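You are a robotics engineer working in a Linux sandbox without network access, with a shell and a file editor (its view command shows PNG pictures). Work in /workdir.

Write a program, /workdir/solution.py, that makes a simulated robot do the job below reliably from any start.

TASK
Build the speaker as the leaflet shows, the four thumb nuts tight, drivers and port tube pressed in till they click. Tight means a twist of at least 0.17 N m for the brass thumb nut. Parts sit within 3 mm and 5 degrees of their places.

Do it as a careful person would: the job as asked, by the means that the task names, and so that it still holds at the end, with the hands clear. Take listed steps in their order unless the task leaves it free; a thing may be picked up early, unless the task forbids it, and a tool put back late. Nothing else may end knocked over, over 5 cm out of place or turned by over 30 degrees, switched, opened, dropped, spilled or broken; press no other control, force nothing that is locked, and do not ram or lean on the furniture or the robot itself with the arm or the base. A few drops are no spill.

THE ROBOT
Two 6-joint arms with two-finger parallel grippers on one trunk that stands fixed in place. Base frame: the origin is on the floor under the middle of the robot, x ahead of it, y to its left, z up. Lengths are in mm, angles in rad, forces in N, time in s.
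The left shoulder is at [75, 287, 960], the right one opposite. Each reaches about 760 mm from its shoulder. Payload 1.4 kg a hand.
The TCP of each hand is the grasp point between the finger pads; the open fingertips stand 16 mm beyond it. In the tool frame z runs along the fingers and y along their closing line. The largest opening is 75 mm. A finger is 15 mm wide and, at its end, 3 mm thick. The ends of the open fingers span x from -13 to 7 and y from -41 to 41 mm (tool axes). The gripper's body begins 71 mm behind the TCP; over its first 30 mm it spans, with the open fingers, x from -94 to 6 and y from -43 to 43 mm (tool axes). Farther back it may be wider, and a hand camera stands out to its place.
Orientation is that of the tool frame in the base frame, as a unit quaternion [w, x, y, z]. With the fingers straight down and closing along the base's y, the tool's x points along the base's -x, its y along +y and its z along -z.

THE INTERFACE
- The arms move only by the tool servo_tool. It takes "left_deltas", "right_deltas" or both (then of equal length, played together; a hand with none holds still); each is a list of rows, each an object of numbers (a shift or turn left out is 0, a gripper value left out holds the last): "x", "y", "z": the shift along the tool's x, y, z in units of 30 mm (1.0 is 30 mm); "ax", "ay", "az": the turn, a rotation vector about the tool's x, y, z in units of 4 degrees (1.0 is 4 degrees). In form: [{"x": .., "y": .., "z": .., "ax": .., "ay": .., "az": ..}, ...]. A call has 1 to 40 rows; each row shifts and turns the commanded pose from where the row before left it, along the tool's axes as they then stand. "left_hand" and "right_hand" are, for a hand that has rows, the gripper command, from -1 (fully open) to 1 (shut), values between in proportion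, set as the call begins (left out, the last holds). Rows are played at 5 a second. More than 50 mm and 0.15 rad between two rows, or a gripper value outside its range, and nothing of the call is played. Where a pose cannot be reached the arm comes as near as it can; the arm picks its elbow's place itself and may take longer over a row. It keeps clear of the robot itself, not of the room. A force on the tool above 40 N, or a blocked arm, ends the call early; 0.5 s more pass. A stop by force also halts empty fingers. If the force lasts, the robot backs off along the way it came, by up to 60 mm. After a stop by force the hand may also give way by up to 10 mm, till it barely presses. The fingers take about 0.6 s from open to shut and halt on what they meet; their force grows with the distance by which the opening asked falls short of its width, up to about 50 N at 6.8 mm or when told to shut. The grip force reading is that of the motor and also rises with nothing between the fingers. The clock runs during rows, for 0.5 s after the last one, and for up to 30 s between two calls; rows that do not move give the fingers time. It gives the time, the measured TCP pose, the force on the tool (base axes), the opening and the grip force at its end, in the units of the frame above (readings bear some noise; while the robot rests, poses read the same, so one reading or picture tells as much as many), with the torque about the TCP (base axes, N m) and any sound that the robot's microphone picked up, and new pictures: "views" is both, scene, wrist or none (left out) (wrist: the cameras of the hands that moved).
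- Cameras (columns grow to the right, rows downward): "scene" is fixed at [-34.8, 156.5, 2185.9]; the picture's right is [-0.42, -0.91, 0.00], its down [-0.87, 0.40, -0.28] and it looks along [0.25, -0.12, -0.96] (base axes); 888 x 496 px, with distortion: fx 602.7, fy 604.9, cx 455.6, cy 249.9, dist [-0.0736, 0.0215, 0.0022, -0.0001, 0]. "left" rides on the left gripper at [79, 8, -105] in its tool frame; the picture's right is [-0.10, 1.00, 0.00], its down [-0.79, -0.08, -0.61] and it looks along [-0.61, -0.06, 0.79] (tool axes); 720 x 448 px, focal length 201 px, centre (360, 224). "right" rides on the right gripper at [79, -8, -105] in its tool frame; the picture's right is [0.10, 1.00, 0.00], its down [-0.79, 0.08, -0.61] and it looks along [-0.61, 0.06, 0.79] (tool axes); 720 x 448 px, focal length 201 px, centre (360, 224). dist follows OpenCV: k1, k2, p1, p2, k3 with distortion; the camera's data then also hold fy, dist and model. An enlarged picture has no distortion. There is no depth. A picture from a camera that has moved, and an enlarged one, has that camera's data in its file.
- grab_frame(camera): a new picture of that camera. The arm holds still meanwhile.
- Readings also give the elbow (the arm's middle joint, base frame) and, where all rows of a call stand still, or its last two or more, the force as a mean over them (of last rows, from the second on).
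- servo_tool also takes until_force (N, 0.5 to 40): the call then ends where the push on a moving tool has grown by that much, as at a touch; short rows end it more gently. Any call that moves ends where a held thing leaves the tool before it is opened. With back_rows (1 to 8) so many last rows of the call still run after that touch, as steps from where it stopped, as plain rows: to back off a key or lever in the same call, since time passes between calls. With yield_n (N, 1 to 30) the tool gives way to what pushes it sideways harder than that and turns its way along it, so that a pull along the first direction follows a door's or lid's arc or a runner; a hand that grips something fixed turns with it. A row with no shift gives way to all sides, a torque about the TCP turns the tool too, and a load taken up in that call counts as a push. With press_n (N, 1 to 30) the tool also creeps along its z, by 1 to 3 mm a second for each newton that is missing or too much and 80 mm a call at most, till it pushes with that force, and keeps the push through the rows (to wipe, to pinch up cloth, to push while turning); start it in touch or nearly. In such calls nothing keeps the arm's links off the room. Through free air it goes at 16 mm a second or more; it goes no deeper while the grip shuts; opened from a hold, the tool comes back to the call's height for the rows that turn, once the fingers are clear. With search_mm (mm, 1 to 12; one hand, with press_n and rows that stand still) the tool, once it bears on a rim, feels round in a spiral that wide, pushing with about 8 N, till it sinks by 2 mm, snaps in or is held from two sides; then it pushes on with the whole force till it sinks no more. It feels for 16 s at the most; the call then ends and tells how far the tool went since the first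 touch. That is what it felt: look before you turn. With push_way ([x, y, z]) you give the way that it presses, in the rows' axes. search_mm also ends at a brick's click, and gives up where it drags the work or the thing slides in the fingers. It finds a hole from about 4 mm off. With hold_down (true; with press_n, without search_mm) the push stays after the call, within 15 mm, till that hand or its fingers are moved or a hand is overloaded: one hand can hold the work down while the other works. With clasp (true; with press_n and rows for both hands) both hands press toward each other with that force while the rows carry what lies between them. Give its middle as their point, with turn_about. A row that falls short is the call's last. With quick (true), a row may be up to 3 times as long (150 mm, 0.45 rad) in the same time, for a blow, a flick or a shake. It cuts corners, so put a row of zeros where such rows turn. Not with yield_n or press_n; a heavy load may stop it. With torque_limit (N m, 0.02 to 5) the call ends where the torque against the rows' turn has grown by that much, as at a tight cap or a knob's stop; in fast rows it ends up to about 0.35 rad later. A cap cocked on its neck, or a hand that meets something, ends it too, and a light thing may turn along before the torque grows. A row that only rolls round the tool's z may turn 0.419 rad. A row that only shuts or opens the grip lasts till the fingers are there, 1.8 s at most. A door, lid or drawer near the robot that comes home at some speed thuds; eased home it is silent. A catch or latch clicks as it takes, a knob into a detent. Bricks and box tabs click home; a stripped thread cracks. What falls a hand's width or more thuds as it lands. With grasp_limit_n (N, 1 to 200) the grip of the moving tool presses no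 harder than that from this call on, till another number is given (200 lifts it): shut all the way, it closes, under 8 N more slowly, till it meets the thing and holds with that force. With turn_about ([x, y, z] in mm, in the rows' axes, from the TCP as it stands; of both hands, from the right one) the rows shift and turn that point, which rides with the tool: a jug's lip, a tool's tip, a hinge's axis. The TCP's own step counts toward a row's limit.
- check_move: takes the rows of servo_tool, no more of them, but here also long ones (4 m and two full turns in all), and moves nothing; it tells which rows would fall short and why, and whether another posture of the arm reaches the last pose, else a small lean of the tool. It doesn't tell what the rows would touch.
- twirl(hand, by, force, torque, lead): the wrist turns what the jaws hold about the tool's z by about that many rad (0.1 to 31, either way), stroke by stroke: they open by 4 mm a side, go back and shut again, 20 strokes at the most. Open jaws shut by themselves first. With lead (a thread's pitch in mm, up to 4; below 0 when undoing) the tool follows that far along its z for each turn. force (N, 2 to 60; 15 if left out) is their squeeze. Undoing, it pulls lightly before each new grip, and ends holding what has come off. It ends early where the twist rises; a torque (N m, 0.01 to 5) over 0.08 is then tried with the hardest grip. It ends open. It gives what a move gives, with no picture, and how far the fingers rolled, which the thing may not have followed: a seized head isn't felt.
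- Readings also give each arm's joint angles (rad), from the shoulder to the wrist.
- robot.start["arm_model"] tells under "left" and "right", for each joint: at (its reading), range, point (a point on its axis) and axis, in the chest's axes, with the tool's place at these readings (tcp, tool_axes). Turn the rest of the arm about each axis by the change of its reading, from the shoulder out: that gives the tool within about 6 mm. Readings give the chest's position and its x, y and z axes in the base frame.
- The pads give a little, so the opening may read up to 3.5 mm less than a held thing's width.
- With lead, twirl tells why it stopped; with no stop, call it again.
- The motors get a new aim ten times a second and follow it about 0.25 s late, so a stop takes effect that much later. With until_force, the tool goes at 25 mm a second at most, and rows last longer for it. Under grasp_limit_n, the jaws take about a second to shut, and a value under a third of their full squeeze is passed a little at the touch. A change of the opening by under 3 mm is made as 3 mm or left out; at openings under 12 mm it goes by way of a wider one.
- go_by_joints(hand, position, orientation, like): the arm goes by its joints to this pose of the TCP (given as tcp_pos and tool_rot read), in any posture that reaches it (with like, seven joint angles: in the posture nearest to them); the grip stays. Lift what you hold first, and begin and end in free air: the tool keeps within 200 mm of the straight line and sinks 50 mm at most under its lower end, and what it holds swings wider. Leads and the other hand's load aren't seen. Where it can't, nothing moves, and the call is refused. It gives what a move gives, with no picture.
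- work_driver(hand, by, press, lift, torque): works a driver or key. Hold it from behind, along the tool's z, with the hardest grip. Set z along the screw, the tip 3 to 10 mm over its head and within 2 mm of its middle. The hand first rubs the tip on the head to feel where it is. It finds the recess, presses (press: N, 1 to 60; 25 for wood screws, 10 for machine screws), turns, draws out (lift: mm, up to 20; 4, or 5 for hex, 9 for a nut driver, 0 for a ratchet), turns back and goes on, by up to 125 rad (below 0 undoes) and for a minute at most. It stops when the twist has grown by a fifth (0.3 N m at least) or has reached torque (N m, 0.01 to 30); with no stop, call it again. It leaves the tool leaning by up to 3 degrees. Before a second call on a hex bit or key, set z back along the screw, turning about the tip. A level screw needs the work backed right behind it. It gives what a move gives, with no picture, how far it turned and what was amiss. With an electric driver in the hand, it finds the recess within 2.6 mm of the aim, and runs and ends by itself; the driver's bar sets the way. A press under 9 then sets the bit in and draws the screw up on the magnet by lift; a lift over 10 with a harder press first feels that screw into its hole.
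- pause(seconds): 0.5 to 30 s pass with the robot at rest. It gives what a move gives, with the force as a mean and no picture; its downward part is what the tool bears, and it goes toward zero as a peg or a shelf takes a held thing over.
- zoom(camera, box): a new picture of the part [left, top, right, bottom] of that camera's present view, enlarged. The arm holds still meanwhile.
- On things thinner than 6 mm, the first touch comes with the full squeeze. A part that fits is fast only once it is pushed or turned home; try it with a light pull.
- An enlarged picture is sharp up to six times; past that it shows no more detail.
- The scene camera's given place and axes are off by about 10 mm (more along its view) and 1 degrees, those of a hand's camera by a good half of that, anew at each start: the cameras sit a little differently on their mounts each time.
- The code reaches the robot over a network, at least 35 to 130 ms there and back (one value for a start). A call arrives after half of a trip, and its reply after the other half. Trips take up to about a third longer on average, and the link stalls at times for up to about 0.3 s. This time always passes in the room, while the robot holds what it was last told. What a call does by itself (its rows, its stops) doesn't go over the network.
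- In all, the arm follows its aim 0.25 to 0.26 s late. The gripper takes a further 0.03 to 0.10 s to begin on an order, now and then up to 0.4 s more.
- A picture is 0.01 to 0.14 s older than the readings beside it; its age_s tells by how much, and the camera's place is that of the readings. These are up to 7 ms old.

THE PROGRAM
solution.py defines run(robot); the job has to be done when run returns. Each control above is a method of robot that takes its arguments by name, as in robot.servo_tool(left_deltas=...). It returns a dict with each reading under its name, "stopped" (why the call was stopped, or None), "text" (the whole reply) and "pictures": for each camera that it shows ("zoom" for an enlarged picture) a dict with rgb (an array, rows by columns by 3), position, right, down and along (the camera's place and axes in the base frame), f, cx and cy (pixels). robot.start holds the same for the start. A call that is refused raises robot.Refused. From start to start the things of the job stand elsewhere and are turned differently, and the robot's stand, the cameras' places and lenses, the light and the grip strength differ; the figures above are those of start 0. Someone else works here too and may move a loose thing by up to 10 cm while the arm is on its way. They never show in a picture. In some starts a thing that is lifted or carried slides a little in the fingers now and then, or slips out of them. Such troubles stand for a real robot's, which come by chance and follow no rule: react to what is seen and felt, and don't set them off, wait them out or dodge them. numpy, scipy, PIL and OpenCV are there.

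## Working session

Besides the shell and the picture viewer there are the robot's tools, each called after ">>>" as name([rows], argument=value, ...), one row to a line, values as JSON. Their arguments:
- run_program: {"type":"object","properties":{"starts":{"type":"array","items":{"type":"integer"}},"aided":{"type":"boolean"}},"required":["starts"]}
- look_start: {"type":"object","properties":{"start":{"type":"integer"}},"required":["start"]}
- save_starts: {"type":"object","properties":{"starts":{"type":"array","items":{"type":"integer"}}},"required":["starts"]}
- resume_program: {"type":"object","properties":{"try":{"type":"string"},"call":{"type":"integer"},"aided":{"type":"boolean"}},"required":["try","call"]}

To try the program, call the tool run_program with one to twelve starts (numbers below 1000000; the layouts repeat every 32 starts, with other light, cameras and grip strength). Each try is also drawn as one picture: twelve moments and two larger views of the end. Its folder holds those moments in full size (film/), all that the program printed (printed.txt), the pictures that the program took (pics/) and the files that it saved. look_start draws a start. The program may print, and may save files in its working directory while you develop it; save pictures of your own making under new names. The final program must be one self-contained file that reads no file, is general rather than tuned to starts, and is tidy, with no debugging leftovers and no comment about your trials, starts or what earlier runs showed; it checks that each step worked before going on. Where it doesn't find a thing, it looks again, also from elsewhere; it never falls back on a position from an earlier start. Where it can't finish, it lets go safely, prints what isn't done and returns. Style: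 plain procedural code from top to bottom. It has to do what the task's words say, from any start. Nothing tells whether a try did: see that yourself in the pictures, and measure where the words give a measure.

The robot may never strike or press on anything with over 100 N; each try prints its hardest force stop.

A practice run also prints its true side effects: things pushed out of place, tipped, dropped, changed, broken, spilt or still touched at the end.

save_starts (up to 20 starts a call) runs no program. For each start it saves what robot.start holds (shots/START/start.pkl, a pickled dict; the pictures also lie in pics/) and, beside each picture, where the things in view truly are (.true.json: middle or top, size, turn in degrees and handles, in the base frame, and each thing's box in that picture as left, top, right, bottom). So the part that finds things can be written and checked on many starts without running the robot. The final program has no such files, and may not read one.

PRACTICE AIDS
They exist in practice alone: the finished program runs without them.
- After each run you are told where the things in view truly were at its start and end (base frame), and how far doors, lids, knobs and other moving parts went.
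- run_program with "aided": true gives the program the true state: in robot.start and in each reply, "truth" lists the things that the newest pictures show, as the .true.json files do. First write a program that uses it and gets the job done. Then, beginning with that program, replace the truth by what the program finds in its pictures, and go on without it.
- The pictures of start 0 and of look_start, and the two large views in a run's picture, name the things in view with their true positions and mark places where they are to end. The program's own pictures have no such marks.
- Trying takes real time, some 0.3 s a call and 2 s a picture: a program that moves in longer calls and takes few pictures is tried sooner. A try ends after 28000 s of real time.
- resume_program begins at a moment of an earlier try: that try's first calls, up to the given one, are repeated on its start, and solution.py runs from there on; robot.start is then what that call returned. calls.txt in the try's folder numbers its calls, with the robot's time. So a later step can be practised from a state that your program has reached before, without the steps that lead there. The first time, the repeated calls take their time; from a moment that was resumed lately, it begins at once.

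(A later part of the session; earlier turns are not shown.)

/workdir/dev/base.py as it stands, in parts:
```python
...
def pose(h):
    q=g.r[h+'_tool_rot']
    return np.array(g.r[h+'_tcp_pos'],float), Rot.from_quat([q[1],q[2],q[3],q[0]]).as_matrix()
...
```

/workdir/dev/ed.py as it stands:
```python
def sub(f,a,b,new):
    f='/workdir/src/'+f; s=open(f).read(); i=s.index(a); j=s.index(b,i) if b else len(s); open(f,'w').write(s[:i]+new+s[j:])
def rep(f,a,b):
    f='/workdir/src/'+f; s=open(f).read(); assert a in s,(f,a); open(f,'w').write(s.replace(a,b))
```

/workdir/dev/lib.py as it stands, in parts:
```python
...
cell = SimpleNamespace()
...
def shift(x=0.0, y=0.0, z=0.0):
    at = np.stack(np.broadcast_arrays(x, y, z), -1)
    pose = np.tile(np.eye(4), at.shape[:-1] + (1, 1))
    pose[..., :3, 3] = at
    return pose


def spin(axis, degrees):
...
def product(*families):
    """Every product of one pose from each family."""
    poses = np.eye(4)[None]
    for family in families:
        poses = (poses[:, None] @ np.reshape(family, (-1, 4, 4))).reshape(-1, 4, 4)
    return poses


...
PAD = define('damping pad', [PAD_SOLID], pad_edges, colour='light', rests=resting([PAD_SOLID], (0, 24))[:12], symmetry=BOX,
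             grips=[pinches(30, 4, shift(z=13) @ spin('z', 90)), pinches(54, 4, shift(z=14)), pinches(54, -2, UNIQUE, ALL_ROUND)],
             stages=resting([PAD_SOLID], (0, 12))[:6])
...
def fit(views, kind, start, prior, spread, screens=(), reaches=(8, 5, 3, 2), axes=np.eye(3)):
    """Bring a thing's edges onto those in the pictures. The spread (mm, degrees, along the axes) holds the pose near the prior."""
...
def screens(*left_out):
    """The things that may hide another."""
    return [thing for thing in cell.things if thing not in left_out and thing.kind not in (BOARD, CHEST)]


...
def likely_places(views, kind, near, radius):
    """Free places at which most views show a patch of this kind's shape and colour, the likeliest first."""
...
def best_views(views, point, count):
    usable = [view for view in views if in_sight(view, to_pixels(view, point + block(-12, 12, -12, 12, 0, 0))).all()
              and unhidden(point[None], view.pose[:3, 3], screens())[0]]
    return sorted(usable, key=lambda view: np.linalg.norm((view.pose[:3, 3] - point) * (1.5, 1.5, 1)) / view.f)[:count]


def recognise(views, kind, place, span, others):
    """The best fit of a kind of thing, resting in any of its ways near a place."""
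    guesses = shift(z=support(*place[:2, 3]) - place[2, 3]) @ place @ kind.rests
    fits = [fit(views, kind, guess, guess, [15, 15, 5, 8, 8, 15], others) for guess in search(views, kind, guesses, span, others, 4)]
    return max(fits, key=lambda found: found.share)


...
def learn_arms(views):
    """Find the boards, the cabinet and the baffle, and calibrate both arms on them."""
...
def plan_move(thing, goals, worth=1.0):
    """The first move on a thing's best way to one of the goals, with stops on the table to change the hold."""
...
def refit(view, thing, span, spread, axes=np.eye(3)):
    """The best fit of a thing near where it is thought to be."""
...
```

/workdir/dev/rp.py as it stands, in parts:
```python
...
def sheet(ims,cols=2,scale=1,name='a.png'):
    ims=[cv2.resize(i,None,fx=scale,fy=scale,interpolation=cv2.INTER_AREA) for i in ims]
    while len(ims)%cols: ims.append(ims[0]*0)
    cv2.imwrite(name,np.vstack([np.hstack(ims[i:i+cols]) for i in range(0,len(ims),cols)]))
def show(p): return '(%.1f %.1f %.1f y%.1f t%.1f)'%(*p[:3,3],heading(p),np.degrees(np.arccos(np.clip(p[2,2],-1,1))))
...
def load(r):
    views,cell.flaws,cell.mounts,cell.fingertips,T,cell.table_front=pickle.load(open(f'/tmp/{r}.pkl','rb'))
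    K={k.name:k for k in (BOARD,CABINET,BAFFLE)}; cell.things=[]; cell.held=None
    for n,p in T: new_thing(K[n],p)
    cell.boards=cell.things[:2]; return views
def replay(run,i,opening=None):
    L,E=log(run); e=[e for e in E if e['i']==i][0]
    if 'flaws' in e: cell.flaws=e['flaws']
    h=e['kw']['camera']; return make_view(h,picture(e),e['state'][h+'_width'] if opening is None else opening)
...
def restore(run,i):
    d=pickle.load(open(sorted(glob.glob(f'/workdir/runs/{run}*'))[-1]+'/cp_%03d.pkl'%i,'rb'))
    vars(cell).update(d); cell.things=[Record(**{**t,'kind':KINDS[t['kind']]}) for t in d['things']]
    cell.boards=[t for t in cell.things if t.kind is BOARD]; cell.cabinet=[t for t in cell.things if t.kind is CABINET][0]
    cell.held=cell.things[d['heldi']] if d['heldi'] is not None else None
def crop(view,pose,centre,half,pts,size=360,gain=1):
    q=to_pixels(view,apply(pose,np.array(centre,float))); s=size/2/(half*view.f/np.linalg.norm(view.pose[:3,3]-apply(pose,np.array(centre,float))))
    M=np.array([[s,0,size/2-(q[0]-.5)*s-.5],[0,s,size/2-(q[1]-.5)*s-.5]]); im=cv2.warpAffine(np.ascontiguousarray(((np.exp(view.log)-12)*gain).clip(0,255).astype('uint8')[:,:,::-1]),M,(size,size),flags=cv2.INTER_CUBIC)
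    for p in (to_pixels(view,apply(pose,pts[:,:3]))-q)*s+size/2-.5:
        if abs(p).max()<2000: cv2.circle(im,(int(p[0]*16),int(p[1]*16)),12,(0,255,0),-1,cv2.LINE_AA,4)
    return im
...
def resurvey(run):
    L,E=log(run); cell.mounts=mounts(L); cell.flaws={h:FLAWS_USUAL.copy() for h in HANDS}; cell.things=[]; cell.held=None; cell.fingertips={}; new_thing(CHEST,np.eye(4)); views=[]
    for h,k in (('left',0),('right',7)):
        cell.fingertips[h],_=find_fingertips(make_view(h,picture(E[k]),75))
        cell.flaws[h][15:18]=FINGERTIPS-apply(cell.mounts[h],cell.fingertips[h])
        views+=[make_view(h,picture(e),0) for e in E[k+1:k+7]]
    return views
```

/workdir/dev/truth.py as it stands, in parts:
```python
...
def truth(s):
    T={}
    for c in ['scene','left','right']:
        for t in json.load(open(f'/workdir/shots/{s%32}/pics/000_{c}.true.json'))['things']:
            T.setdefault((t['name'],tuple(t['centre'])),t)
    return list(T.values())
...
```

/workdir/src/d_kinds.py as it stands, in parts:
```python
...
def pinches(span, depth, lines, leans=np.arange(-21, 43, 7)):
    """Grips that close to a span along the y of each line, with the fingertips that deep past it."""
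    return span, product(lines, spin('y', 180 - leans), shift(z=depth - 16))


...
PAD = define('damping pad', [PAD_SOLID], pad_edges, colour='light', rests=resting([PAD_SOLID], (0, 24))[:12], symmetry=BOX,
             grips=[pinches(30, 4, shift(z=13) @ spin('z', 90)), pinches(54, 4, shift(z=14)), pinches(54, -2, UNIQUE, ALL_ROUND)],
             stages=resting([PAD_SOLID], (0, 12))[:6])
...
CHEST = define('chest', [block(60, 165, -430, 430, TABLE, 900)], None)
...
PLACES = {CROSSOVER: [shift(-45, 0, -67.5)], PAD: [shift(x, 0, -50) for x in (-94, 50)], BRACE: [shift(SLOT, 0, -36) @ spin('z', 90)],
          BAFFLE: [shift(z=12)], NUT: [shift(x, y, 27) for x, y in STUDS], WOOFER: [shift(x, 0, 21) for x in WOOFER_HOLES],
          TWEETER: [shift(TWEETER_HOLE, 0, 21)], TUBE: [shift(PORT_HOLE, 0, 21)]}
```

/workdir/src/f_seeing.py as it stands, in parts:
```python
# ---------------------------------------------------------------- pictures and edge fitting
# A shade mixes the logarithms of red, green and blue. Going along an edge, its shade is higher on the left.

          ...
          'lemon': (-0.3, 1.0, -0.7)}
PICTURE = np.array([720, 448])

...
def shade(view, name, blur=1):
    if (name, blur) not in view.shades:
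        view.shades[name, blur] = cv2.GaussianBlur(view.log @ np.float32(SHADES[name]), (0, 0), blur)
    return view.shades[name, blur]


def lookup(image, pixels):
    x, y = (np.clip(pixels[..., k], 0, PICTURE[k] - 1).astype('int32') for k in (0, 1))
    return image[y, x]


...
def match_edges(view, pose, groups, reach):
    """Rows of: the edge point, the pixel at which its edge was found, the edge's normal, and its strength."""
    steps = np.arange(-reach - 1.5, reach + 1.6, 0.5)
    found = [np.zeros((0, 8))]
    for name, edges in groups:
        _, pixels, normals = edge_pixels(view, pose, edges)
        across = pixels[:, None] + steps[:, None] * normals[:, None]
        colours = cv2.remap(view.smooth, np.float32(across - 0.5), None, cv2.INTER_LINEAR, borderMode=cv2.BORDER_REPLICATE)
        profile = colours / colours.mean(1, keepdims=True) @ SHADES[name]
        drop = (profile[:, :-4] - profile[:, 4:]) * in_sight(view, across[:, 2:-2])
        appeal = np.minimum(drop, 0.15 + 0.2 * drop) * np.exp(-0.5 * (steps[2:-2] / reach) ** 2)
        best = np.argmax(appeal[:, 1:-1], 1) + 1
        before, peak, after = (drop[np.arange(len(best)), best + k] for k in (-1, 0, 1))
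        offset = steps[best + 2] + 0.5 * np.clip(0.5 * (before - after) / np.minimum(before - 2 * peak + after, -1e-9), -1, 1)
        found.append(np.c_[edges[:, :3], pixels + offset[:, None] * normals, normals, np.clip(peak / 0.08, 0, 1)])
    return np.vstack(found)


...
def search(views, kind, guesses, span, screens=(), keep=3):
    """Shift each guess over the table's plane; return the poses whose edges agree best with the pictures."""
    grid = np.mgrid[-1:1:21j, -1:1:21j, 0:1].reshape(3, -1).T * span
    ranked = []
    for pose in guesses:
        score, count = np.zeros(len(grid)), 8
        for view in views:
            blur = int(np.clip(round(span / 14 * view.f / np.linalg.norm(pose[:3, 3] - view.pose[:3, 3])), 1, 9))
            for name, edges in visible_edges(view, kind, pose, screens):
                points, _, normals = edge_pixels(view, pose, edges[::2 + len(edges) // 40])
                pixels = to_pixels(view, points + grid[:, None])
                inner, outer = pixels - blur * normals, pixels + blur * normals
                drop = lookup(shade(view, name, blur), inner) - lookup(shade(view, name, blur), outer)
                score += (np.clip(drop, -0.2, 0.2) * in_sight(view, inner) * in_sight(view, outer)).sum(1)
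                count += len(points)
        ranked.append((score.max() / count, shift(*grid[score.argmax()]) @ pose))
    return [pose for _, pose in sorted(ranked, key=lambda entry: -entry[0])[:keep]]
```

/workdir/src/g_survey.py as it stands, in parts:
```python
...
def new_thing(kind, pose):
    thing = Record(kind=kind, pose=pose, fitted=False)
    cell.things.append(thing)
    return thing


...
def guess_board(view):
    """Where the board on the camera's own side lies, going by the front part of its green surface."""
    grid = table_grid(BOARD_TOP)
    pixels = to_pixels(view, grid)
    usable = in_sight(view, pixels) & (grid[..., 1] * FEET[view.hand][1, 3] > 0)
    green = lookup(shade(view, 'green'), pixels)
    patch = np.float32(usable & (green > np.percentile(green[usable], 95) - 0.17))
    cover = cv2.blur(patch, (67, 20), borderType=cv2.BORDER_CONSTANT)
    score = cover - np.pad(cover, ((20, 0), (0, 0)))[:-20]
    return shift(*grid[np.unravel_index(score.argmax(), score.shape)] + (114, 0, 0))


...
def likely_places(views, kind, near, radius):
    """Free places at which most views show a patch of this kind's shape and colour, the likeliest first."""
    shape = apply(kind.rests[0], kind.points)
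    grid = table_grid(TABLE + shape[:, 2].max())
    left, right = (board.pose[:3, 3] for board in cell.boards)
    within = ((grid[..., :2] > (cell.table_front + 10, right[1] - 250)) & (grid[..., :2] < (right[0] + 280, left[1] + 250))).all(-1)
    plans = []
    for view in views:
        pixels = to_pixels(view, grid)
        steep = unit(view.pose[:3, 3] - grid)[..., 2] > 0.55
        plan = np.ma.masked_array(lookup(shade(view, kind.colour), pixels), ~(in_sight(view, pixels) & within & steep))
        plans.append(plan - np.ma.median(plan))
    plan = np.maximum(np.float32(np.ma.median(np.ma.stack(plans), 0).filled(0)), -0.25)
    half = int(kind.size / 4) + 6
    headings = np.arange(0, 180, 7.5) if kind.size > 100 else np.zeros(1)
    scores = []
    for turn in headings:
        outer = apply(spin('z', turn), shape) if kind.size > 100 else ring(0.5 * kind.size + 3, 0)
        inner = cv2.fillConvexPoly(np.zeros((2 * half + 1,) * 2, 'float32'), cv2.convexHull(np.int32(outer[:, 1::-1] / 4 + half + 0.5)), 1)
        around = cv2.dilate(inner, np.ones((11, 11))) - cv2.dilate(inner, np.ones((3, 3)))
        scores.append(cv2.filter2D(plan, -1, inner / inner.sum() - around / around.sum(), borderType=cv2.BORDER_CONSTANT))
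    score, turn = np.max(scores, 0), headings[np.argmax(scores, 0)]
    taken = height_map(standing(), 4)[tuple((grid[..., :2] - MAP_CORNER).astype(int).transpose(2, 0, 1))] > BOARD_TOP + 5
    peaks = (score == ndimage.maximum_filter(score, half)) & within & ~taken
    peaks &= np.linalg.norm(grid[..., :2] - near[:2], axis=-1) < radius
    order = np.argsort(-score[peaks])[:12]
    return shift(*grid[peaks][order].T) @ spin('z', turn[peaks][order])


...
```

```bash
cd /workdir && cat src/i_handling.py dev/harness.py dev/x2.py dev/build.sh dev/res.sh dev/rp.py dev/truth.py dev/plansim.py dev/ov.py dev/ed.py
```

```text
# ---------------------------------------------------------------- looking closely, taking and setting down

def look(hand, points, margin=8.0):
    """An enlarged picture of these points and what lies round them."""
    lens = cell.lenses[hand]
    mount = true_mount(hand, cell.flaws[hand])
    wide = SimpleNamespace(pose=tool(hand) @ mount, f=lens['f'], centre=np.array([lens['cx'], lens['cy']]))
    pixels = np.clip(to_pixels(wide, np.vstack([points + offset for offset in block(*[-margin, margin] * 2, 0, 0)])), 0, PICTURE)
    size = PICTURE * np.clip((np.ptp(pixels, axis=0) / PICTURE).max(), 1 / 6, 1)
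    corner = np.clip((pixels.min(0) + pixels.max(0) - size) / 2, 0, PICTURE - size)
    view = snap(hand, (*corner, *(corner + size)))
    view.tool = view.pose @ inv(mount)
    if cell.held:
        cell.held.pose = view.tool @ cell.in_hand
    return view


def corners(thing):
    return apply(thing.pose, np.vstack(thing.kind.solids))


def refit(view, thing, span, spread, axes=np.eye(3)):
    """The best fit of a thing near where it is thought to be."""
    others = screens(thing)
    turn = [0] if thing.kind.symmetry is ROUND or span < 4 else [-spread[5] / 2, 0, spread[5] / 2]
    guesses = [thing.pose, *search([view], thing.kind, thing.pose @ spin('z', turn), span, others, 1)]
    fits = [fit([view], thing.kind, guess, thing.pose, spread, others, axes=axes) for guess in guesses]
    return max(fits, key=lambda found: found.count)


def set_pose(thing, pose):
    """Note a thing's new pose."""
    thing.pose = pose


def landmark():
    """The part of the speaker that shows best where it stands."""
    return next((thing for thing in cell.things if thing.kind is BAFFLE and thing.fitted), cell.cabinet)


def check_speaker(hand, span=3):
    """Look at the speaker and correct the poses of all its parts. Tells whether it is there."""
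    mark = landmark()
    view = look(hand, corners(mark))
    found = refit(view, mark, span, [span, span, 1.5, 0.4, 0.4, span / 2])
    if found.share > 0.5:
        change = found.pose @ inv(mark.pose)
        for thing in cell.things:
            if thing.fitted or thing is cell.cabinet:
                thing.pose = change @ thing.pose
    return found.share > 0.5


def check(hand, thing):
    """Look at a standing thing and correct its pose. Tells whether it is there."""
    view = look(hand, corners(thing), 12)
    found = refit(view, thing, 10, [8, 8, 3, 6, 6, 6])
    upright = level(found.pose, support(*found.pose[:2, 3]) + thing.kind.rests[0][2, 3])
    if found.share > 0.5 and np.all(np.less(gap(found.pose, upright), 4)):
        found = fit([view], thing.kind, found.pose, upright, [8, 8, 0.4, 0.3, 0.3, 6], screens(thing), (5, 3, 2))
    if found.share > 0.5:
        set_pose(thing, found.pose)
    return found.share > 0.5


def check_hold(hand):
    """Look at the held thing and correct its pose in the hand. Tells whether it is there."""
    view = look(hand, apply(tool(hand) @ cell.in_hand, np.vstack(cell.held.kind.solids)))
    found = refit(view, cell.held, 3, [2, 0.5, 2, 1.5, 3, 1.5], view.tool[:3, :3])
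    if found.share > 0.45:
        cell.held.pose, cell.in_hand = found.pose, inv(view.tool) @ found.pose
    return found.share > 0.45


def take(thing, plan, force=200):
    hand = plan.hand
    thing.pose = thing.pose @ plan.relabel
    travel(hand, shift(z=HOVER) @ thing.pose @ plan.grasp, opening=plan.span + GAPE)
    if not check(hand, thing):
        return False
    goal = thing.pose @ plan.grasp
    settle(hand, shift(z=HOVER - 15) @ goal)
    push(hand, goal, pace=8)
    grip(hand, 0, force)
    cell.held, cell.in_hand = thing, inv(tool(hand)) @ thing.pose
    cell.in_hand[1, 3] = inv(plan.grasp)[1, 3]
    move(hand, shift(z=HOVER) @ goal, pace=12)
    return check_hold(hand)


def let_go(hand, opening, rise=HOVER):
    here = tool(hand)
    push(hand, here)
    grip(hand, opening)
    cell.held.pose, cell.held = here @ cell.in_hand, None
    move(hand, shift(z=rise) @ here, pace=12)


def over(place, height, aside=(0, 0)):
    """The tool's pose that holds the part that high over its place in the cabinet."""
    return cell.cabinet.pose @ shift(*aside, height) @ place @ inv(cell.in_hand)


def off_place(hand, place):
    """How far the held part is from its place: sideways at its worst point, and in height."""
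    points = np.vstack(cell.held.kind.solids)
    off = apply(inv(cell.cabinet.pose) @ tool(hand) @ cell.in_hand, points) - apply(place, points)
    return np.linalg.norm(off[:, :2], axis=1).max(), off[:, 2].mean()


def line_up(hand, place, height, within):
    for _ in range(5):
        settle(hand, over(place, height))
        check_speaker(hand)
        if off_place(hand, place)[0] < within:
            break




# ======== dev harness (not in the final program)
import pickle, sys, time, traceback
np.set_printoptions(precision=2, suppress=True, linewidth=200)
LOG=[]; NOTE=open('note.txt','w') if 'NO_FILES' not in globals() else sys.stdout
def note(*a): print('%.0f #%d'%(cell.readings['time_s'],len(LOG)-1),*a,file=NOTE,flush=True)
_call=call
def call(name, **kw):
    r=_call(name,**kw)
    LOG.append(dict(name=name,kw=kw,r={k:v for k,v in r.items() if k!='pictures'},state={k:v for k,v in cell.readings.items() if k not in('pictures','truth','arm_model')},
        pics={c:{k:v for k,v in p.items() if k!='rgb'} for c,p in (r.get('pictures') or {}).items()},flaws={h:f.copy() for h,f in cell.flaws.items()},tag=getattr(cell,'tag',None)))
    if r.get('stopped'): note('STOP',name,r['stopped'])
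    return r
def dev_start(robot):
    r=robot.start
    LOG.append(dict(name='start',kw=None,r={k:v for k,v in r.items() if k!='pictures'},state={k:v for k,v in r.items() if k!='pictures'},pics={c:{k:v for k,v in p.items() if k!='rgb'} for c,p in (r.get('pictures') or {}).items()}))
def dev_save(): pickle.dump(LOG,open('log.pkl','wb'))
def show(p): return '(%.1f %.1f %.1f y%.1f t%.1f)'%(*p[:3,3],heading(p),np.degrees(np.arccos(np.clip(abs(p[2,2]),-1,1))))
def diff(a,b):
    t=twist_between(a,b); return '[%.1f %.1f %.1f|%.1f %.1f %.1f]'%(*t[:3],*np.degrees(t[3:]))
def dev_draw(view,things,tag):
    im=np.ascontiguousarray((np.exp(view.log)-12).clip(0,255).astype('uint8')[:,:,::-1])
    cv2.drawContours(im,cv2.findContours(view.free,cv2.RETR_LIST,cv2.CHAIN_APPROX_NONE)[0],-1,(160,60,0),1)
    for t in things:
        for name,ed in visible_edges(view,t.kind,t.pose,screens(t)):
            for q in to_pixels(view,apply(t.pose,ed[:,:3])): cv2.circle(im,(int((q[0]-.5)*16),int((q[1]-.5)*16)),16,(0,255,0),-1,cv2.LINE_AA,4)
    cv2.putText(im,'%d %s'%(len(LOG)-1,tag),(5,20),0,0.6,(255,255,0),2); cv2.imwrite('ov_%03d.jpg'%(len(LOG)-1),im)
_look,_refit,_snap=look,refit,snap
def snap(*a,**k):
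    cell.view=_snap(*a,**k); return cell.view
def refit(view,thing,*a,**k):
    f=_refit(view,thing,*a,**k); note('refit',thing.kind.name,'%.2f n%d'%(f.share,f.count),diff(thing.pose,f.pose)); return f
def _wrap(name):
    fn=globals()[name]
    def g(*a,**k):
        r=fn(*a,**k); ts=[t for t in (*a,cell.held,landmark() if name=='check_speaker' else None) if isinstance(t,Record) and hasattr(t,'pose')]
        dev_draw(cell.view,ts,name); return r
    globals()[name]=g
for _n in ('check','check_hold','check_speaker'): _wrap(_n)
_off=off_place
def off_place(h,place):
    r=_off(h,place); note('off %.1f %.1f'%r,diff(place,inv(cell.cabinet.pose)@tool(h)@cell.in_hand),'lag',cell.lags[h],'F',np.round(cell.readings[h+'_force']),'w',width(h)); return r
def status(h,goal=None,tag=''):
    r=cell.readings; note(tag,'F',np.round(r[h+'_force'],1),'T',np.round(r[h+'_wrist_torque'],2),'w',r[h+'_width'],'g',r[h+'_grasp_force'],diff(goal,tool(h)) if goal is not None else '',r.get('sound') or '')
KINDS={k.name:k for k in list(globals().values()) if isinstance(k,Record) and hasattr(k,'solids')}
def checkpoint(tag):
    d={k:v for k,v in vars(cell).items() if k not in ('robot','things','boards','cabinet','held','view','lenses','readings')}
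    d['lenses']={h:{k:v for k,v in l.items() if k!='rgb'} for h,l in cell.lenses.items()}
    d['readings']={k:v for k,v in cell.readings.items() if k not in('pictures','truth')}
    d['things']=[{**vars(t),'kind':t.kind.name} for t in cell.things]; d['heldi']=cell.things.index(cell.held) if cell.held else None
    pickle.dump(d,open('cp_%03d.pkl'%(len(LOG)-1),'wb')); note('CHECKPOINT',tag)
def restore(robot,d):
    vars(cell).update(d); cell.robot=robot; cell.things=[Record(**{**t,'kind':KINDS[t['kind']]}) for t in d['things']]
    cell.boards=[t for t in cell.things if t.kind is BOARD]; cell.cabinet=[t for t in cell.things if t.kind is CABINET][0]
    cell.held=cell.things[d['heldi']] if d['heldi'] is not None else None
def dev_run(robot,body):
    dev_start(robot)
    try:
        if 'RESUME' in globals():
            import base64; d=pickle.loads(base64.b64decode(RESUME)); restore(robot,d); LOG.extend([LOG[0]]*RESUME_AT)
        else: survey(robot); checkpoint('survey')
        body()
    except Exception: print(traceback.format_exc()[-900:])
    finally: dev_save()
def put(kind,place,force,clear,entry,within=0.6,n=1):
    c=cell.cabinet; t=[t for t in cell.things if t.kind is kind and not t.fitted][0]
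    p=plan_move(t,(c.pose@place)[None]); h=p.hand; note('PLAN',kind.name,h,p.span,'%.2f'%p.merit,p.final,show(p.goal@p.grasp))
    place=inv(c.pose)@p.goal
    ok=take(t,p,force); status(h,tag='taken %s'%ok); note('inhand',diff(inv(p.grasp),cell.in_hand))
    travel(h,over(place,clear+20)); check_speaker(h,8)
    settle(h,over(place,clear+5))
    if clear>entry+10: move(h,over(place,entry+12),pace=8)
    check_hold(h); checkpoint('before '+kind.name)
    for k in range(6):
        line_up(h,place,entry+2.5,within)
        push(h,over(place,entry-5),pace=2.5); z=off_place(h,place)[1]
        if z<entry-2.5: note('IN'); break
    push(h,over(place,-3),pace=4); off_place(h,place); check_hold(h)
    let_go(h,p.span+4,clear+10); t.pose=c.pose@place; t.fitted=True; check_speaker(h)
    v=look(h,corners(t)); f=refit(v,t,4,[4,4,4,4,4,4]); dev_draw(v,[Record(kind=kind,pose=f.pose)],'final'); checkpoint('done '+kind.name)
def body():
    put(CROSSOVER,PLACES[CROSSOVER][0],200,72,13)
    for pl in PLACES[PAD]: put(PAD,pl,8,72,10,1.5)
    put(BRACE,PLACES[BRACE][0],200,72,68)
    put(BAFFLE,PLACES[BAFFLE][0],200,28,24.5,0.8)
def run(robot): dev_run(robot,body)
#!/bin/bash
# build.sh [x.py] : with an argument, a dev build (harness + experiment); without, the final program
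cd /workdir; cat src/[a-z]_*.py > dev/lib.py
if [ -n "$1" ]; then cat dev/lib.py dev/harness.py "$@" > solution.py; else cp dev/lib.py solution.py; fi
python3 -m py_compile solution.py
#!/bin/bash
# res.sh RUN CALL x.py : dev build that restores the checkpoint of that run
cd /workdir; d=$(ls -d runs/$1* | tail -1); printf "RESUME='%s'\nRESUME_AT=%d\n" "$(base64 -w0 $d/cp_$(printf %03d $2).pkl)" $2 > /tmp/resume.py
dev/build.sh /tmp/resume.py "${@:3}"; echo $d
import pickle,glob,cv2,numpy as np
import lib
from lib import *
np.set_printoptions(precision=2, suppress=True, linewidth=220)
def log(run):
    run=sorted(glob.glob(f'/workdir/runs/{run}*'))[-1]
    L=pickle.load(open(run+'/log.pkl','rb'))
    files=sorted(f for f in glob.glob(run+'/pics/*.png') if not f.split('/')[-1].startswith('000'))
    E=[(i,e) for i,e in enumerate(L) if e['name']!='start' and e['pics']]
    files=files[-len(E):] if E else []
    for (i,e),f in zip(E,files): e['file']=f; e['i']=i
    return L,[e for i,e in E]
def picture(e):
    p=dict(list(e['pics'].values())[0]); p['rgb']=cv2.imread(e['file'])[:,:,::-1].copy(); return p
def cam(p): return frame(p['position'],np.c_[p['right'],p['down'],p['along']])
def mounts(L):
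    cell.readings=dict(L[0]['state']); return {h:inv(read_tool(h))@cam(L[0]['pics'][h]) for h in HANDS}
def draw(view,things,im=None,col=(0,255,0),rad=12):
    if im is None: im=np.ascontiguousarray((np.exp(view.log)-12).clip(0,255).astype('uint8')[:,:,::-1]); im[view.free==0]=im[view.free==0]//2+[60,0,0]
    for t in things:
        for name,ed in visible_edges(view,t.kind,t.pose,[]):
            for q in to_pixels(view,apply(t.pose,ed[:,:3])): cv2.circle(im,(int((q[0]-.5)*16),int((q[1]-.5)*16)),rad,col,-1,cv2.LINE_AA,4)
    return im
def sheet(ims,cols=2,scale=1,name='a.png'):
    ims=[cv2.resize(i,None,fx=scale,fy=scale,interpolation=cv2.INTER_AREA) for i in ims]
    while len(ims)%cols: ims.append(ims[0]*0)
    cv2.imwrite(name,np.vstack([np.hstack(ims[i:i+cols]) for i in range(0,len(ims),cols)]))
def show(p): return '(%.1f %.1f %.1f y%.1f t%.1f)'%(*p[:3,3],heading(p),np.degrees(np.arccos(np.clip(p[2,2],-1,1))))
def old_survey(run):
    L,E=log(run); cell.mounts=mounts(L); cell.flaws={h:FLAWS_USUAL.copy() for h in HANDS}; cell.things=[]; cell.held=None; cell.boards=[]; cell.fingertips={}
    views=[]
    for h,k in (('left',0),('right',9)):
        cell.fingertips[h],_=find_fingertips(make_view(h,picture(E[k]),75))
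        cell.flaws[h][15:18]=FINGERTIPS-apply(cell.mounts[h],cell.fingertips[h])
        views+=[make_view(h,picture(E[k+j]),0) for j in (2,7,4,5,6,3)]
    return views
def load(r):
    views,cell.flaws,cell.mounts,cell.fingertips,T,cell.table_front=pickle.load(open(f'/tmp/{r}.pkl','rb'))
    K={k.name:k for k in (BOARD,CABINET,BAFFLE)}; cell.things=[]; cell.held=None
    for n,p in T: new_thing(K[n],p)
    cell.boards=cell.things[:2]; return views
def replay(run,i,opening=None):
    L,E=log(run); e=[e for e in E if e['i']==i][0]
    if 'flaws' in e: cell.flaws=e['flaws']
    h=e['kw']['camera']; return make_view(h,picture(e),e['state'][h+'_width'] if opening is None else opening)
KINDS={k.name:k for k in list(vars(lib).values()) if isinstance(k,Record) and hasattr(k,'solids')}
def restore(run,i):
    d=pickle.load(open(sorted(glob.glob(f'/workdir/runs/{run}*'))[-1]+'/cp_%03d.pkl'%i,'rb'))
    vars(cell).update(d); cell.things=[Record(**{**t,'kind':KINDS[t['kind']]}) for t in d['things']]
    cell.boards=[t for t in cell.things if t.kind is BOARD]; cell.cabinet=[t for t in cell.things if t.kind is CABINET][0]
    cell.held=cell.things[d['heldi']] if d['heldi'] is not None else None
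def crop(view,pose,centre,half,pts,size=360,gain=1):
    q=to_pixels(view,apply(pose,np.array(centre,float))); s=size/2/(half*view.f/np.linalg.norm(view.pose[:3,3]-apply(pose,np.array(centre,float))))
    M=np.array([[s,0,size/2-(q[0]-.5)*s-.5],[0,s,size/2-(q[1]-.5)*s-.5]]); im=cv2.warpAffine(np.ascontiguousarray(((np.exp(view.log)-12)*gain).clip(0,255).astype('uint8')[:,:,::-1]),M,(size,size),flags=cv2.INTER_CUBIC)
    for p in (to_pixels(view,apply(pose,pts[:,:3]))-q)*s+size/2-.5:
        if abs(p).max()<2000: cv2.circle(im,(int(p[0]*16),int(p[1]*16)),12,(0,255,0),-1,cv2.LINE_AA,4)
    return im
def wire(b,step=1.5):
    return np.vstack([np.linspace(p,q,int(np.linalg.norm(p-q)/step)+2) for i,p in enumerate(b) for q in b[:i] if (p!=q).sum()==1])
def groups(run):
    L,E=log(run); G={}
    for e in E:
        if e.get('tag'):
            cell.flaws=e['flaws']; h=e['kw']['camera']; G.setdefault(e['tag'],[]).append(make_view(h,picture(e),e['state'][h+'_width']))
    return G
def resurvey(run):
    L,E=log(run); cell.mounts=mounts(L); cell.flaws={h:FLAWS_USUAL.copy() for h in HANDS}; cell.things=[]; cell.held=None; cell.fingertips={}; new_thing(CHEST,np.eye(4)); views=[]
    for h,k in (('left',0),('right',7)):
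        cell.fingertips[h],_=find_fingertips(make_view(h,picture(E[k]),75))
        cell.flaws[h][15:18]=FINGERTIPS-apply(cell.mounts[h],cell.fingertips[h])
        views+=[make_view(h,picture(e),0) for e in E[k+1:k+7]]
    return views
import json,numpy as np
def truth(s):
    T={}
    for c in ['scene','left','right']:
        for t in json.load(open(f'/workdir/shots/{s%32}/pics/000_{c}.true.json'))['things']:
            T.setdefault((t['name'],tuple(t['centre'])),t)
    return list(T.values())
def one(T,n): return [t for t in T if n in t['name']]
def world(s):
    """cell.things from truth"""
    import lib as L
    T=truth(s); L.cell.things=[]; L.cell.held=None; sh,sp=L.shift,L.spin
    bl=one(T,'cabinet parts')[0]; br=one(T,'driver parts')
    br=br[0] if br else dict(centre=[bl['centre'][0],np.mean([t['centre'][1] for n in ('woofer','nut','tweeter','tube') for t in one(T,n)])-30],yaw=-90)
    L.cell.boards=[L.new_thing(L.BOARD,sh(*b['centre'][:2],748)@sp('z',b['yaw']+90)) for b in (bl,br)]
    L.cell.table_front=min(b.pose[0,3] for b in L.cell.boards)-205
    for k,n in ((L.CABINET,'speaker cabinet'),(L.BAFFLE,'baffle'),(L.BRACE,'brace'),(L.CROSSOVER,'crossover'),(L.PAD,'pad'),(L.WOOFER,'woofer'),(L.TWEETER,'tweeter'),(L.TUBE,'tube'),(L.NUT,'nut')):
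        for t in one(T,n):
            tilt=t['tilt'] if k in (L.TUBE,L.NUT) else 0
            L.new_thing(k,sh(*t['centre'])@sp('z',t['yaw'])@sp('y',tilt)@sh(*-k.middle))
    L.cell.cabinet=L.cell.things[2]
    L.new_thing(L.CHEST,np.eye(4))
from rp import *
from truth import *
import time,sys
cell.flaws={h:FLAWS_USUAL.copy() for h in HANDS}
def tl(p): return np.degrees(np.arccos(np.clip(-p[2,2],-1,1)))
for s in map(int,sys.argv[1:]):
    world(s); t0=time.time(); out='%2d '%s; cab=cell.cabinet
    for k in range(4):
        p=plan_cabinet()
        if p is None: break
        out+='[%s%d %.2f>(%d %d %d)]'%(p.hand[0],tl(cab.pose@p.grasp),p.merit,*p.goal[:2,3],heading(p.goal))
        if p.merit<=0: break
        cab.pose=p.goal
    for kind,places in PLACES.items():
        out+=' '+kind.name.split()[-1][:2].upper()
        for pl in places:
            t=min((t for t in cell.things if t.kind is kind and not t.fitted),key=lambda t:gap(t.pose,cab.pose@pl)[0])
            for k in range(4):
                p=plan_move(t,(shift(z=6*(kind in (WOOFER,TWEETER,TUBE)))@cab.pose@pl)[None]); t.pose=p.goal
                out+=('%s%d'%(p.hand[0],tl(p.goal@p.grasp)) if p.merit>0 else '!!!!')+('(%d)'%(p.merit*10) if p.final else '>')
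                if p.final or p.merit<=0: break
            t.fitted=True; t.pose=cab.pose@pl
    print(out,'%ds'%(time.time()-t0),flush=True)
import sys,glob,cv2,numpy as np
d=sorted(glob.glob(f'/workdir/runs/{sys.argv[1]}*'))[-1]; cols=int(sys.argv[2]); sc=float(sys.argv[3])
F=[f'{d}/ov_{int(n):03d}.jpg' for n in sys.argv[4:]] or sorted(glob.glob(d+'/ov_*.jpg'))
ims=[cv2.resize(cv2.imread(f),None,fx=sc,fy=sc,interpolation=cv2.INTER_AREA) for f in F]
while len(ims)%cols: ims.append(ims[0]*0)
cv2.imwrite('/workdir/dev/a.png',np.vstack([np.hstack(ims[i:i+cols]) for i in range(0,len(ims),cols)]))
def sub(f,a,b,new):
    f='/workdir/src/'+f; s=open(f).read(); i=s.index(a); j=s.index(b,i) if b else len(s); open(f,'w').write(s[:i]+new+s[j:])
def rep(f,a,b):
    f='/workdir/src/'+f; s=open(f).read(); assert a in s,(f,a); open(f,'w').write(s.replace(a,b))
```

```bash
cd /workdir && ls runs/ && ls runs/017*/ && cat runs/017*/note.txt | cut -c1-220
```

```text
002_start1
004_start7
005_start7
006_start7
007_start15
008_start15
009_start21
010_start17
010_start4
011_start4
012_start0
012_start21
012_start24
013_start17
014_start17
015_start17
016_start17
017_start17
calls.txt
cp_030.pkl
cp_043.pkl
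cp_057.pkl
cp_069.pkl
cp_079.pkl
film
film.png
log.pkl
note.txt
ov_033.jpg
ov_038.jpg
ov_040.jpg
ov_043.jpg
ov_045.jpg
ov_047.jpg
ov_049.jpg
ov_052.jpg
ov_056.jpg
ov_057.jpg
ov_059.jpg
ov_064.jpg
ov_066.jpg
ov_069.jpg
ov_071.jpg
ov_074.jpg
ov_078.jpg
ov_079.jpg
pics
printed.txt
solution.py
70 #30 CHECKPOINT survey
70 #30 PLAN crossover left 24 0.79 True (366.7 25.0 786.1 y103.0 t14.0)
97 #33 refit crossover 0.80 n153 [-2.0 -0.8 -0.6|2.0 0.7 -0.5]
104 #38 refit crossover 0.86 n127 [0.4 1.0 0.0|0.1 0.1 0.3]
104 #38 taken True F [-0.1  0.7 -1.6] T [-0.03 -0.04  0.01] w 22.8 g 49.5  
104 #38 inhand [1.5 -0.1 -0.5|-0.4 0.1 -0.6]
108 #40 refit cabinet 0.93 n327 [-2.0 -0.4 0.5|-0.0 0.3 -0.1]
113 #43 refit crossover 0.78 n114 [0.0 0.1 0.3|-0.4 -0.0 -0.1]
113 #43 CHECKPOINT before crossover
114 #45 refit cabinet 0.91 n245 [1.3 2.0 -0.4|0.1 0.1 0.3]
114 #45 off 1.7 15.4 [1.7 -0.4 15.4|-0.1 -0.1 -0.0] lag [ 0.05 -0.02  0.19 -0.45  0.23 -0.14] F [-1. -0.  1.] w 22.8
116 #47 refit cabinet 0.92 n248 [-0.2 -0.3 0.8|-0.0 0.1 -0.0]
116 #47 off 0.6 13.8 [-0.5 0.2 13.7|0.3 0.1 -0.0] lag [-0.05 -0.05 -0.06 -0.14  0.01 -0.11] F [ 2. -2. -0.] w 22.8
118 #49 refit cabinet 0.91 n245 [0.1 0.0 -0.6|-0.0 -0.0 0.0]
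118 #49 off 0.4 16.9 [-0.1 0.4 16.9|0.0 0.0 -0.0] lag [ 0.01 -0.04  0.12 -0.36 -0.02 -0.06] F [ 0. -0.  0.] w 22.8
120 #50 off 0.6 8.6 [0.4 0.4 8.6|0.2 0.0 0.0] lag [ 0.01 -0.04  0.12 -0.36 -0.02 -0.06] F [ 0. -0.  0.] w 22.8
120 #50 IN
121 #51 off 0.7 0.9 [0.5 0.4 0.9|0.1 -0.1 0.0] lag [ 0.01 -0.04  0.12 -0.36 -0.02 -0.06] F [-0.  0.  2.] w 22.8
121 #52 refit crossover 0.79 n94 [-0.1 0.1 -0.1|0.4 -0.2 0.0]
126 #56 refit cabinet 0.94 n389 [-0.5 -0.9 0.2|-0.0 -0.2 -0.2]
126 #57 refit crossover 0.79 n150 [0.1 -0.5 0.5|0.2 -0.0 0.2]
126 #57 CHECKPOINT done crossover
126 #57 PLAN damping pad left 30 0.13 False (258.6 -44.2 784.9 y90.0 t7.0)
130 #59 refit damping pad 0.72 n127 [-1.2 0.4 -2.6|-1.3 2.8 -0.3]
138 #64 refit damping pad 0.59 n79 [-0.1 -0.1 -1.0|-0.3 0.2 0.9]
138 #64 taken True F [-0.1  0.  -0.3] T [ 0.01 -0.01  0.01] w 29.8 g 9.7  
138 #64 inhand [-2.0 -0.1 -0.1|0.1 0.2 -1.0]
143 #66 refit cabinet 0.89 n359 [0.5 0.9 0.1|-0.1 -0.2 0.0]
147 #69 refit damping pad 0.20 n27 [0.0 -0.3 -0.0|-0.7 0.3 0.3]
147 #69 CHECKPOINT before damping pad
149 #71 refit cabinet 0.84 n192 [-0.6 0.2 0.4|0.1 -0.0 -0.0]
149 #71 off 0.4 13.5 [0.3 0.1 13.5|-0.1 0.1 -0.0] lag [-0.12  0.28  0.19 -0.27  0.09 -0.15] F [0. 1. 1.] w 29.8
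150 #72 off 0.3 4.5 [-0.2 -0.1 4.5|-0.1 0.2 -0.0] lag [-0.12  0.28  0.19 -0.27  0.09 -0.15] F [-0.  1.  2.] w 29.8
150 #72 IN
152 #73 off 0.6 0.3 [-0.0 0.5 0.3|-0.2 0.0 0.1] lag [-0.12  0.28  0.19 -0.27  0.09 -0.15] F [ 0. -0.  3.] w 29.8
152 #74 refit damping pad 0.22 n29 [0.2 0.6 0.8|-0.4 0.6 0.2]
156 #78 refit cabinet 0.89 n350 [0.9 0.2 0.5|-0.1 -0.1 0.0]
156 #79 refit damping pad 0.18 n32 [-3.4 -1.1 -0.3|-0.2 0.0 0.5]
156 #79 CHECKPOINT done damping pad
```

```bash
cd /workdir && python3 dev/ov.py 017 3 0.6 43 52 57 59 64 69 && cd dev && cat > /tmp/a.py <<'E'
from rp import *
restore('017',57)
for t in cell.things: print(t.kind.name,show(t.pose),t.fitted)
E
PYTHONPATH=. python3 /tmp/a.py; python3 -c "
from truth import *
for t in truth(17): print(t['name'],t['centre'],t.get('yaw'),t.get('tilt'),t.get('size'))"
```

```text
speaker cabinet [379.0, -23.0, 794.0] -79.0 0 [296.0, 110.0, 109.0]
crossover [402.0, 231.0, 768.0] -119.0 9 [54.0, 52.0, 28.0]
window brace [401.0, 381.0, 782.0] -90.0 0 [84.0, 9.0, 68.0]
damping pad [320.0, 309.0, 768.0] -102.0 0 [30.0, 54.0, 40.0]
damping pad [320.0, 236.0, 768.0] 0.0 0 [30.0, 54.0, 40.0]
speaker baffle [518.0, 295.0, 768.0] -90.0 0 [280.0, 110.0, 12.0]
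woofer [554.0, -257.0, 768.0] 34.0 0 [58.0, 58.0, 41.0]
woofer [505.0, -367.0, 768.0] -102.0 0 [58.0, 58.0, 41.0]
tweeter [456.0, -297.0, 761.0] -86.0 0 [42.0, 42.0, 27.0]
port tube [358.0, -393.0, 765.0] -8.0 84 [38.0, 38.0, 54.0]
brass thumb nut [533.0, -150.0, 747.0] 40.0 0 [24.0, 24.0, 15.0]
brass thumb nut [367.0, -278.0, 755.0] -13.0 0 [24.0, 24.0, 15.0]
brass thumb nut [300.0, -290.0, 755.0] 170.0 0 [24.0, 24.0, 15.0]
brass thumb nut [574.0, -443.0, 755.0] 83.0 0 [24.0, 24.0, 15.0]
cabinet parts board [430.0, 295.0, 753.0] -90.0 0 [280.0, 320.0, 26.0]
purple plug [552.0, 464.0, 747.0] -90.0 90 [14.0, 14.0, 74.0]Traceback (most recent call last):
  File "/tmp/a.py", line 1, in <module>
    from rp import *
  File "/workdir/dev/rp.py", line 1, in <module>
    import pickle,glob,cv2,numpy as np
ModuleNotFoundError: No module named 'cv2'
```

View /workdir/dev/a.png

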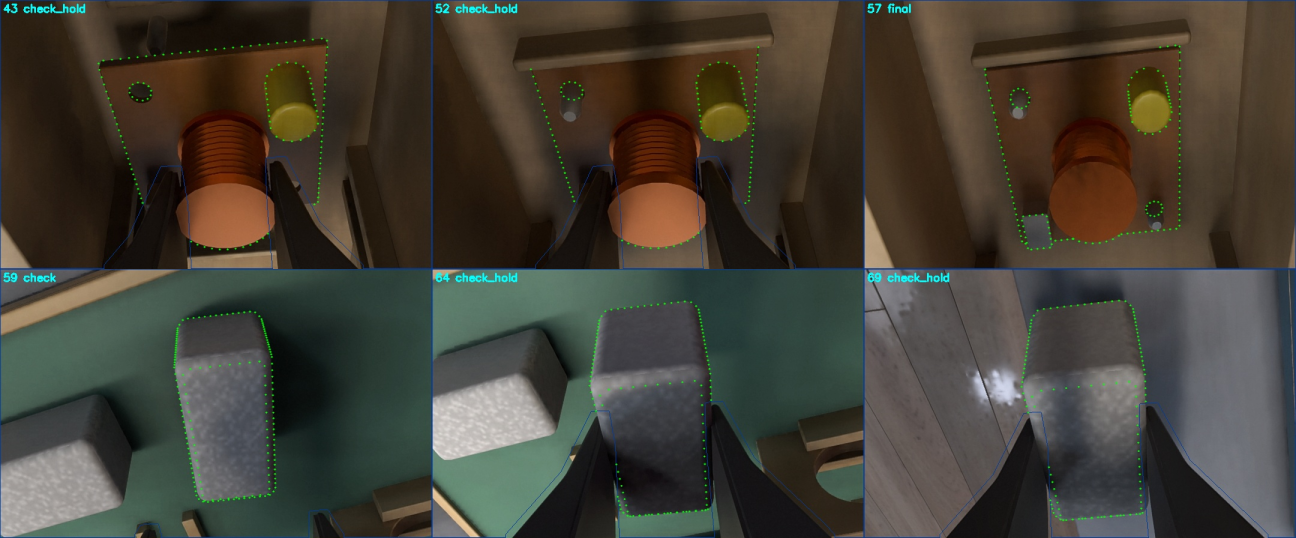

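```bash
cd /workdir/dev && python3 - <<'E'
from rp import *
restore('017',57)
for t in cell.things: print(t.kind.name,show(t.pose),t.fitted)
E
cd /workdir; python3 - <<'E'
import json
for s in range(32):
    T={}
    for c in ['scene','left','right']:
        for t in json.load(open(f'/workdir/shots/{s}/pics/000_{c}.true.json'))['things']:
            T.setdefault((t['name'],tuple(t['centre'])),t)
    known=('cabinet','crossover','brace','pad','baffle','woofer','tweeter','tube','nut','board')
    print(s,[(t['name'],[int(v) for v in t['centre']],[int(v) for v in t['size']]) for t in T.values() if not any(k in t['name'] for k in known)])
E
```

```text
chest (0.0 0.0 0.0 y0.0 t0.0) False
parts board (418.9 306.0 748.0 y1.0 t0.0) False
parts board (450.9 -350.7 748.0 y1.5 t0.0) False
cabinet (376.1 -21.2 825.4 y-77.0 t0.3) False
baffle (505.6 307.0 774.0 y-88.9 t0.0) False
leaflet (652.2 -38.4 742.3 y5.5 t1.8) False
window brace (387.7 389.4 782.1 y90.9 t0.5) False
crossover (365.7 22.6 758.0 y-77.0 t0.3) True
damping pad (308.3 316.5 768.8 y80.2 t2.1) False
woofer (557.9 -243.0 786.4 y-2.1 t0.2) False
woofer (510.8 -354.4 788.0 y-2.7 t1.8) False
port tube (338.0 -379.9 768.5 y174.6 t84.0) False
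tweeter (459.9 -285.3 774.1 y-3.8 t2.0) False
thumb nut (370.8 -267.9 763.4 y1.5 t0.3) False
thumb nut (534.1 -136.3 752.8 y7.7 t4.7) False
thumb nut (304.0 -282.0 762.4 y3.4 t2.4) False
thumb nut (580.5 -427.8 763.7 y-0.4 t4.3) False
0 []
1 []
2 []
3 []
4 []
5 []
6 []
7 [('purple plug', [552, 464, 747], [14, 14, 74])]
8 []
9 []
10 []
11 []
12 []
13 []
14 []
15 []
16 []
17 [('purple plug', [552, 464, 747], [14, 14, 74])]
18 []
19 []
20 []
21 []
22 []
23 []
24 []
25 []
26 []
27 []
28 []
29 []
30 []
31 []
```

View /workdir/start0/pics/000_scene.png

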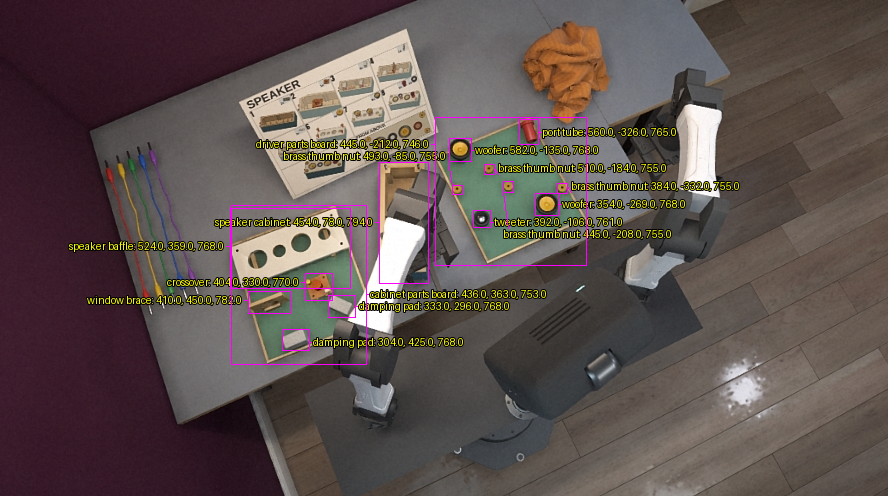

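```bash
cd /workdir && dev/build.sh dev/x2.py && cd dev && python3 - <<'E'
from rp import *
import time,pickle
views=resurvey('017'); t0=time.time(); learn_arms(views); print(time.time()-t0)
pickle.dump((views,cell.flaws,cell.mounts,cell.fingertips,[(t.kind.name,t.pose) for t in cell.things[1:]],cell.table_front),open('/tmp/017.pkl','wb'))
left=cell.boards[0].pose[:3,3]
for place in likely_places(views,PAD,left,340)[:6]:
    close=best_views(views,place[:3,3],3)
    f=recognise(close,PAD,place,min(0.4*PAD.size+4,24),screens()); print(show(place),show(f.pose),'%.2f'%f.share,[ '%.2f'%fit([v],PAD,f.pose,f.pose,[1]*6,screens(),(3,2)).share for v in close])
ims=[]
for p in [(308,316,768),(308,243,768)]:
    for v in best_views(views,np.array(p,float),3):
        ims.append(crop(v,shift(*p),(0,0,0),60,np.zeros((0,3)),240))
sheet(ims,6)
E
```

```text
7.832325458526611
(310.0 316.0 780.0 y0.0 t0.0) (308.2 316.5 768.7 y80.2 t2.1) 0.67 ['0.45', '0.64', '0.84']
(310.0 244.0 780.0 y0.0 t0.0) (310.6 243.1 767.9 y-179.6 t2.4) 0.58 ['0.48', '0.80', '0.47']
(710.0 144.0 780.0 y0.0 t0.0) (723.6 144.2 760.1 y8.0 t2.6) 0.11 ['0.04', '0.20', '0.10']
(622.0 92.0 780.0 y0.0 t0.0) (635.1 82.5 753.9 y167.5 t2.3) 0.18 ['0.19', '0.19', '0.17']
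(638.0 148.0 780.0 y0.0 t0.0) (628.1 158.5 758.4 y89.9 t6.9) 0.14 ['0.05', '0.15', '0.14']
(266.0 108.0 780.0 y0.0 t0.0) (259.3 129.4 759.3 y90.7 t3.5) 0.19 ['0.13', '0.23', '0.22']
```

View /workdir/dev/a.png

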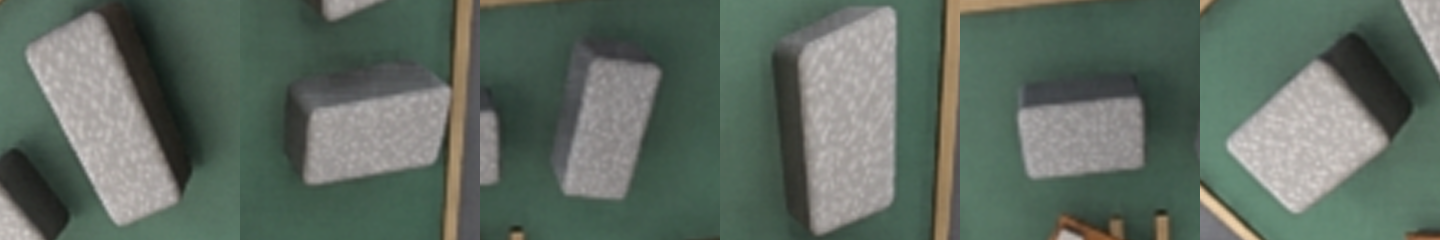

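```bash
cd /workdir/dev && python3 - <<'E'
from ed import *
sub('f_seeing.py','# A shade mixes','PICTURE =','''# A shade mixes the logarithms of red, green and blue, in one or more ways. Going along an edge, it is higher on the left.

SHADES = {'wood': [(1.5, 0, -1.0)], 'light': [(0.33, 0.34, 0.33)], 'dark': [(-0.33, -0.34, -0.33)], 'green': [(-1.0, 1.5, -0.5)],
          'white': [(0, 0.3, 0.7)], 'orange': [(1.2, -0.7, -0.5)], 'yellow': [(0.3, 0.4, -0.7)], 'red': [(0.9, -0.9, 0)],
          'lemon': [(-0.3, 1.0, -0.7)], 'grey': [(0.1, -1.0, 1.0), (0.2, 0.2, 0.2), (-0.2, -0.2, -0.2)]}
''')
rep('f_seeing.py',"cv2.GaussianBlur(view.log @ np.float32(SHADES[name]), (0, 0), blur)","np.atleast_3d(cv2.GaussianBlur(view.log @ np.float32(SHADES[name]).T, (0, 0), blur))")
rep('f_seeing.py',"@ SHADES[name]\n        drop = (profile[:, :-4] - profile[:, 4:]) * in_sight","@ np.transpose(SHADES[name])\n        drop = (profile[:, :-4] - profile[:, 4:]).max(-1) * in_sight")
rep('f_seeing.py',"drop = lookup(shade(view, name, blur), inner) - lookup(shade(view, name, blur), outer)","drop = (lookup(shade(view, name, blur), inner) - lookup(shade(view, name, blur), outer)).max(-1)")
rep('g_survey.py',"green = lookup(shade(view, 'green'), pixels)","green = lookup(shade(view, 'green'), pixels)[..., 0]")
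rep('g_survey.py',"lookup(shade(view, kind.colour), pixels), ~","lookup(shade(view, kind.colour), pixels)[..., 0], ~")
rep('d_kinds.py',"pinches(30, 4, shift(z=13) @ spin('z', 90))","pinches(30, 4, product(shift(0, [-14, 0, 14], 13), spin('z', 90)))")
E
cd .. && dev/build.sh dev/x2.py && cd dev && python3 - <<'E'
from rp import *
views=load('017'); new_thing(CHEST,np.eye(4))
left=cell.boards[0].pose[:3,3]
for place in likely_places(views,PAD,left,340)[:6]:
    close=best_views(views,place[:3,3],3)
    f=recognise(close,PAD,place,min(0.4*PAD.size+4,24),screens()); print(show(place),show(f.pose),'%.2f'%f.share,[ '%.2f'%fit([v],PAD,f.pose,f.pose,[1]*6,screens(),(3,2)).share for v in close])
restore('017',69); v=replay('017',69); f=refit(v,cell.held,3,[2,.5,2,1.5,3,1.5]); print(f.share)
restore('017',57)
t=[t for t in cell.things if t.kind is PAD][0]
for pl in PLACES[PAD]:
    p=plan_move(t,(cell.cabinet.pose@pl)[None]); print(p.hand,p.span,p.merit,p.final,show(p.goal@p.grasp))
E
```

```text
Traceback (most recent call last):
  File "<stdin>", line 4, in <module>
  File "/workdir/dev/lib.py", line 883, in likely_places
    plan = np.ma.masked_array(lookup(shade(view, kind.colour), pixels)[..., 0], ~(in_sight(view, pixels) & within & steep))
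numpy.ma.core.MaskError: Mask and data not compatible: data size is 158, mask size is 53720.
```

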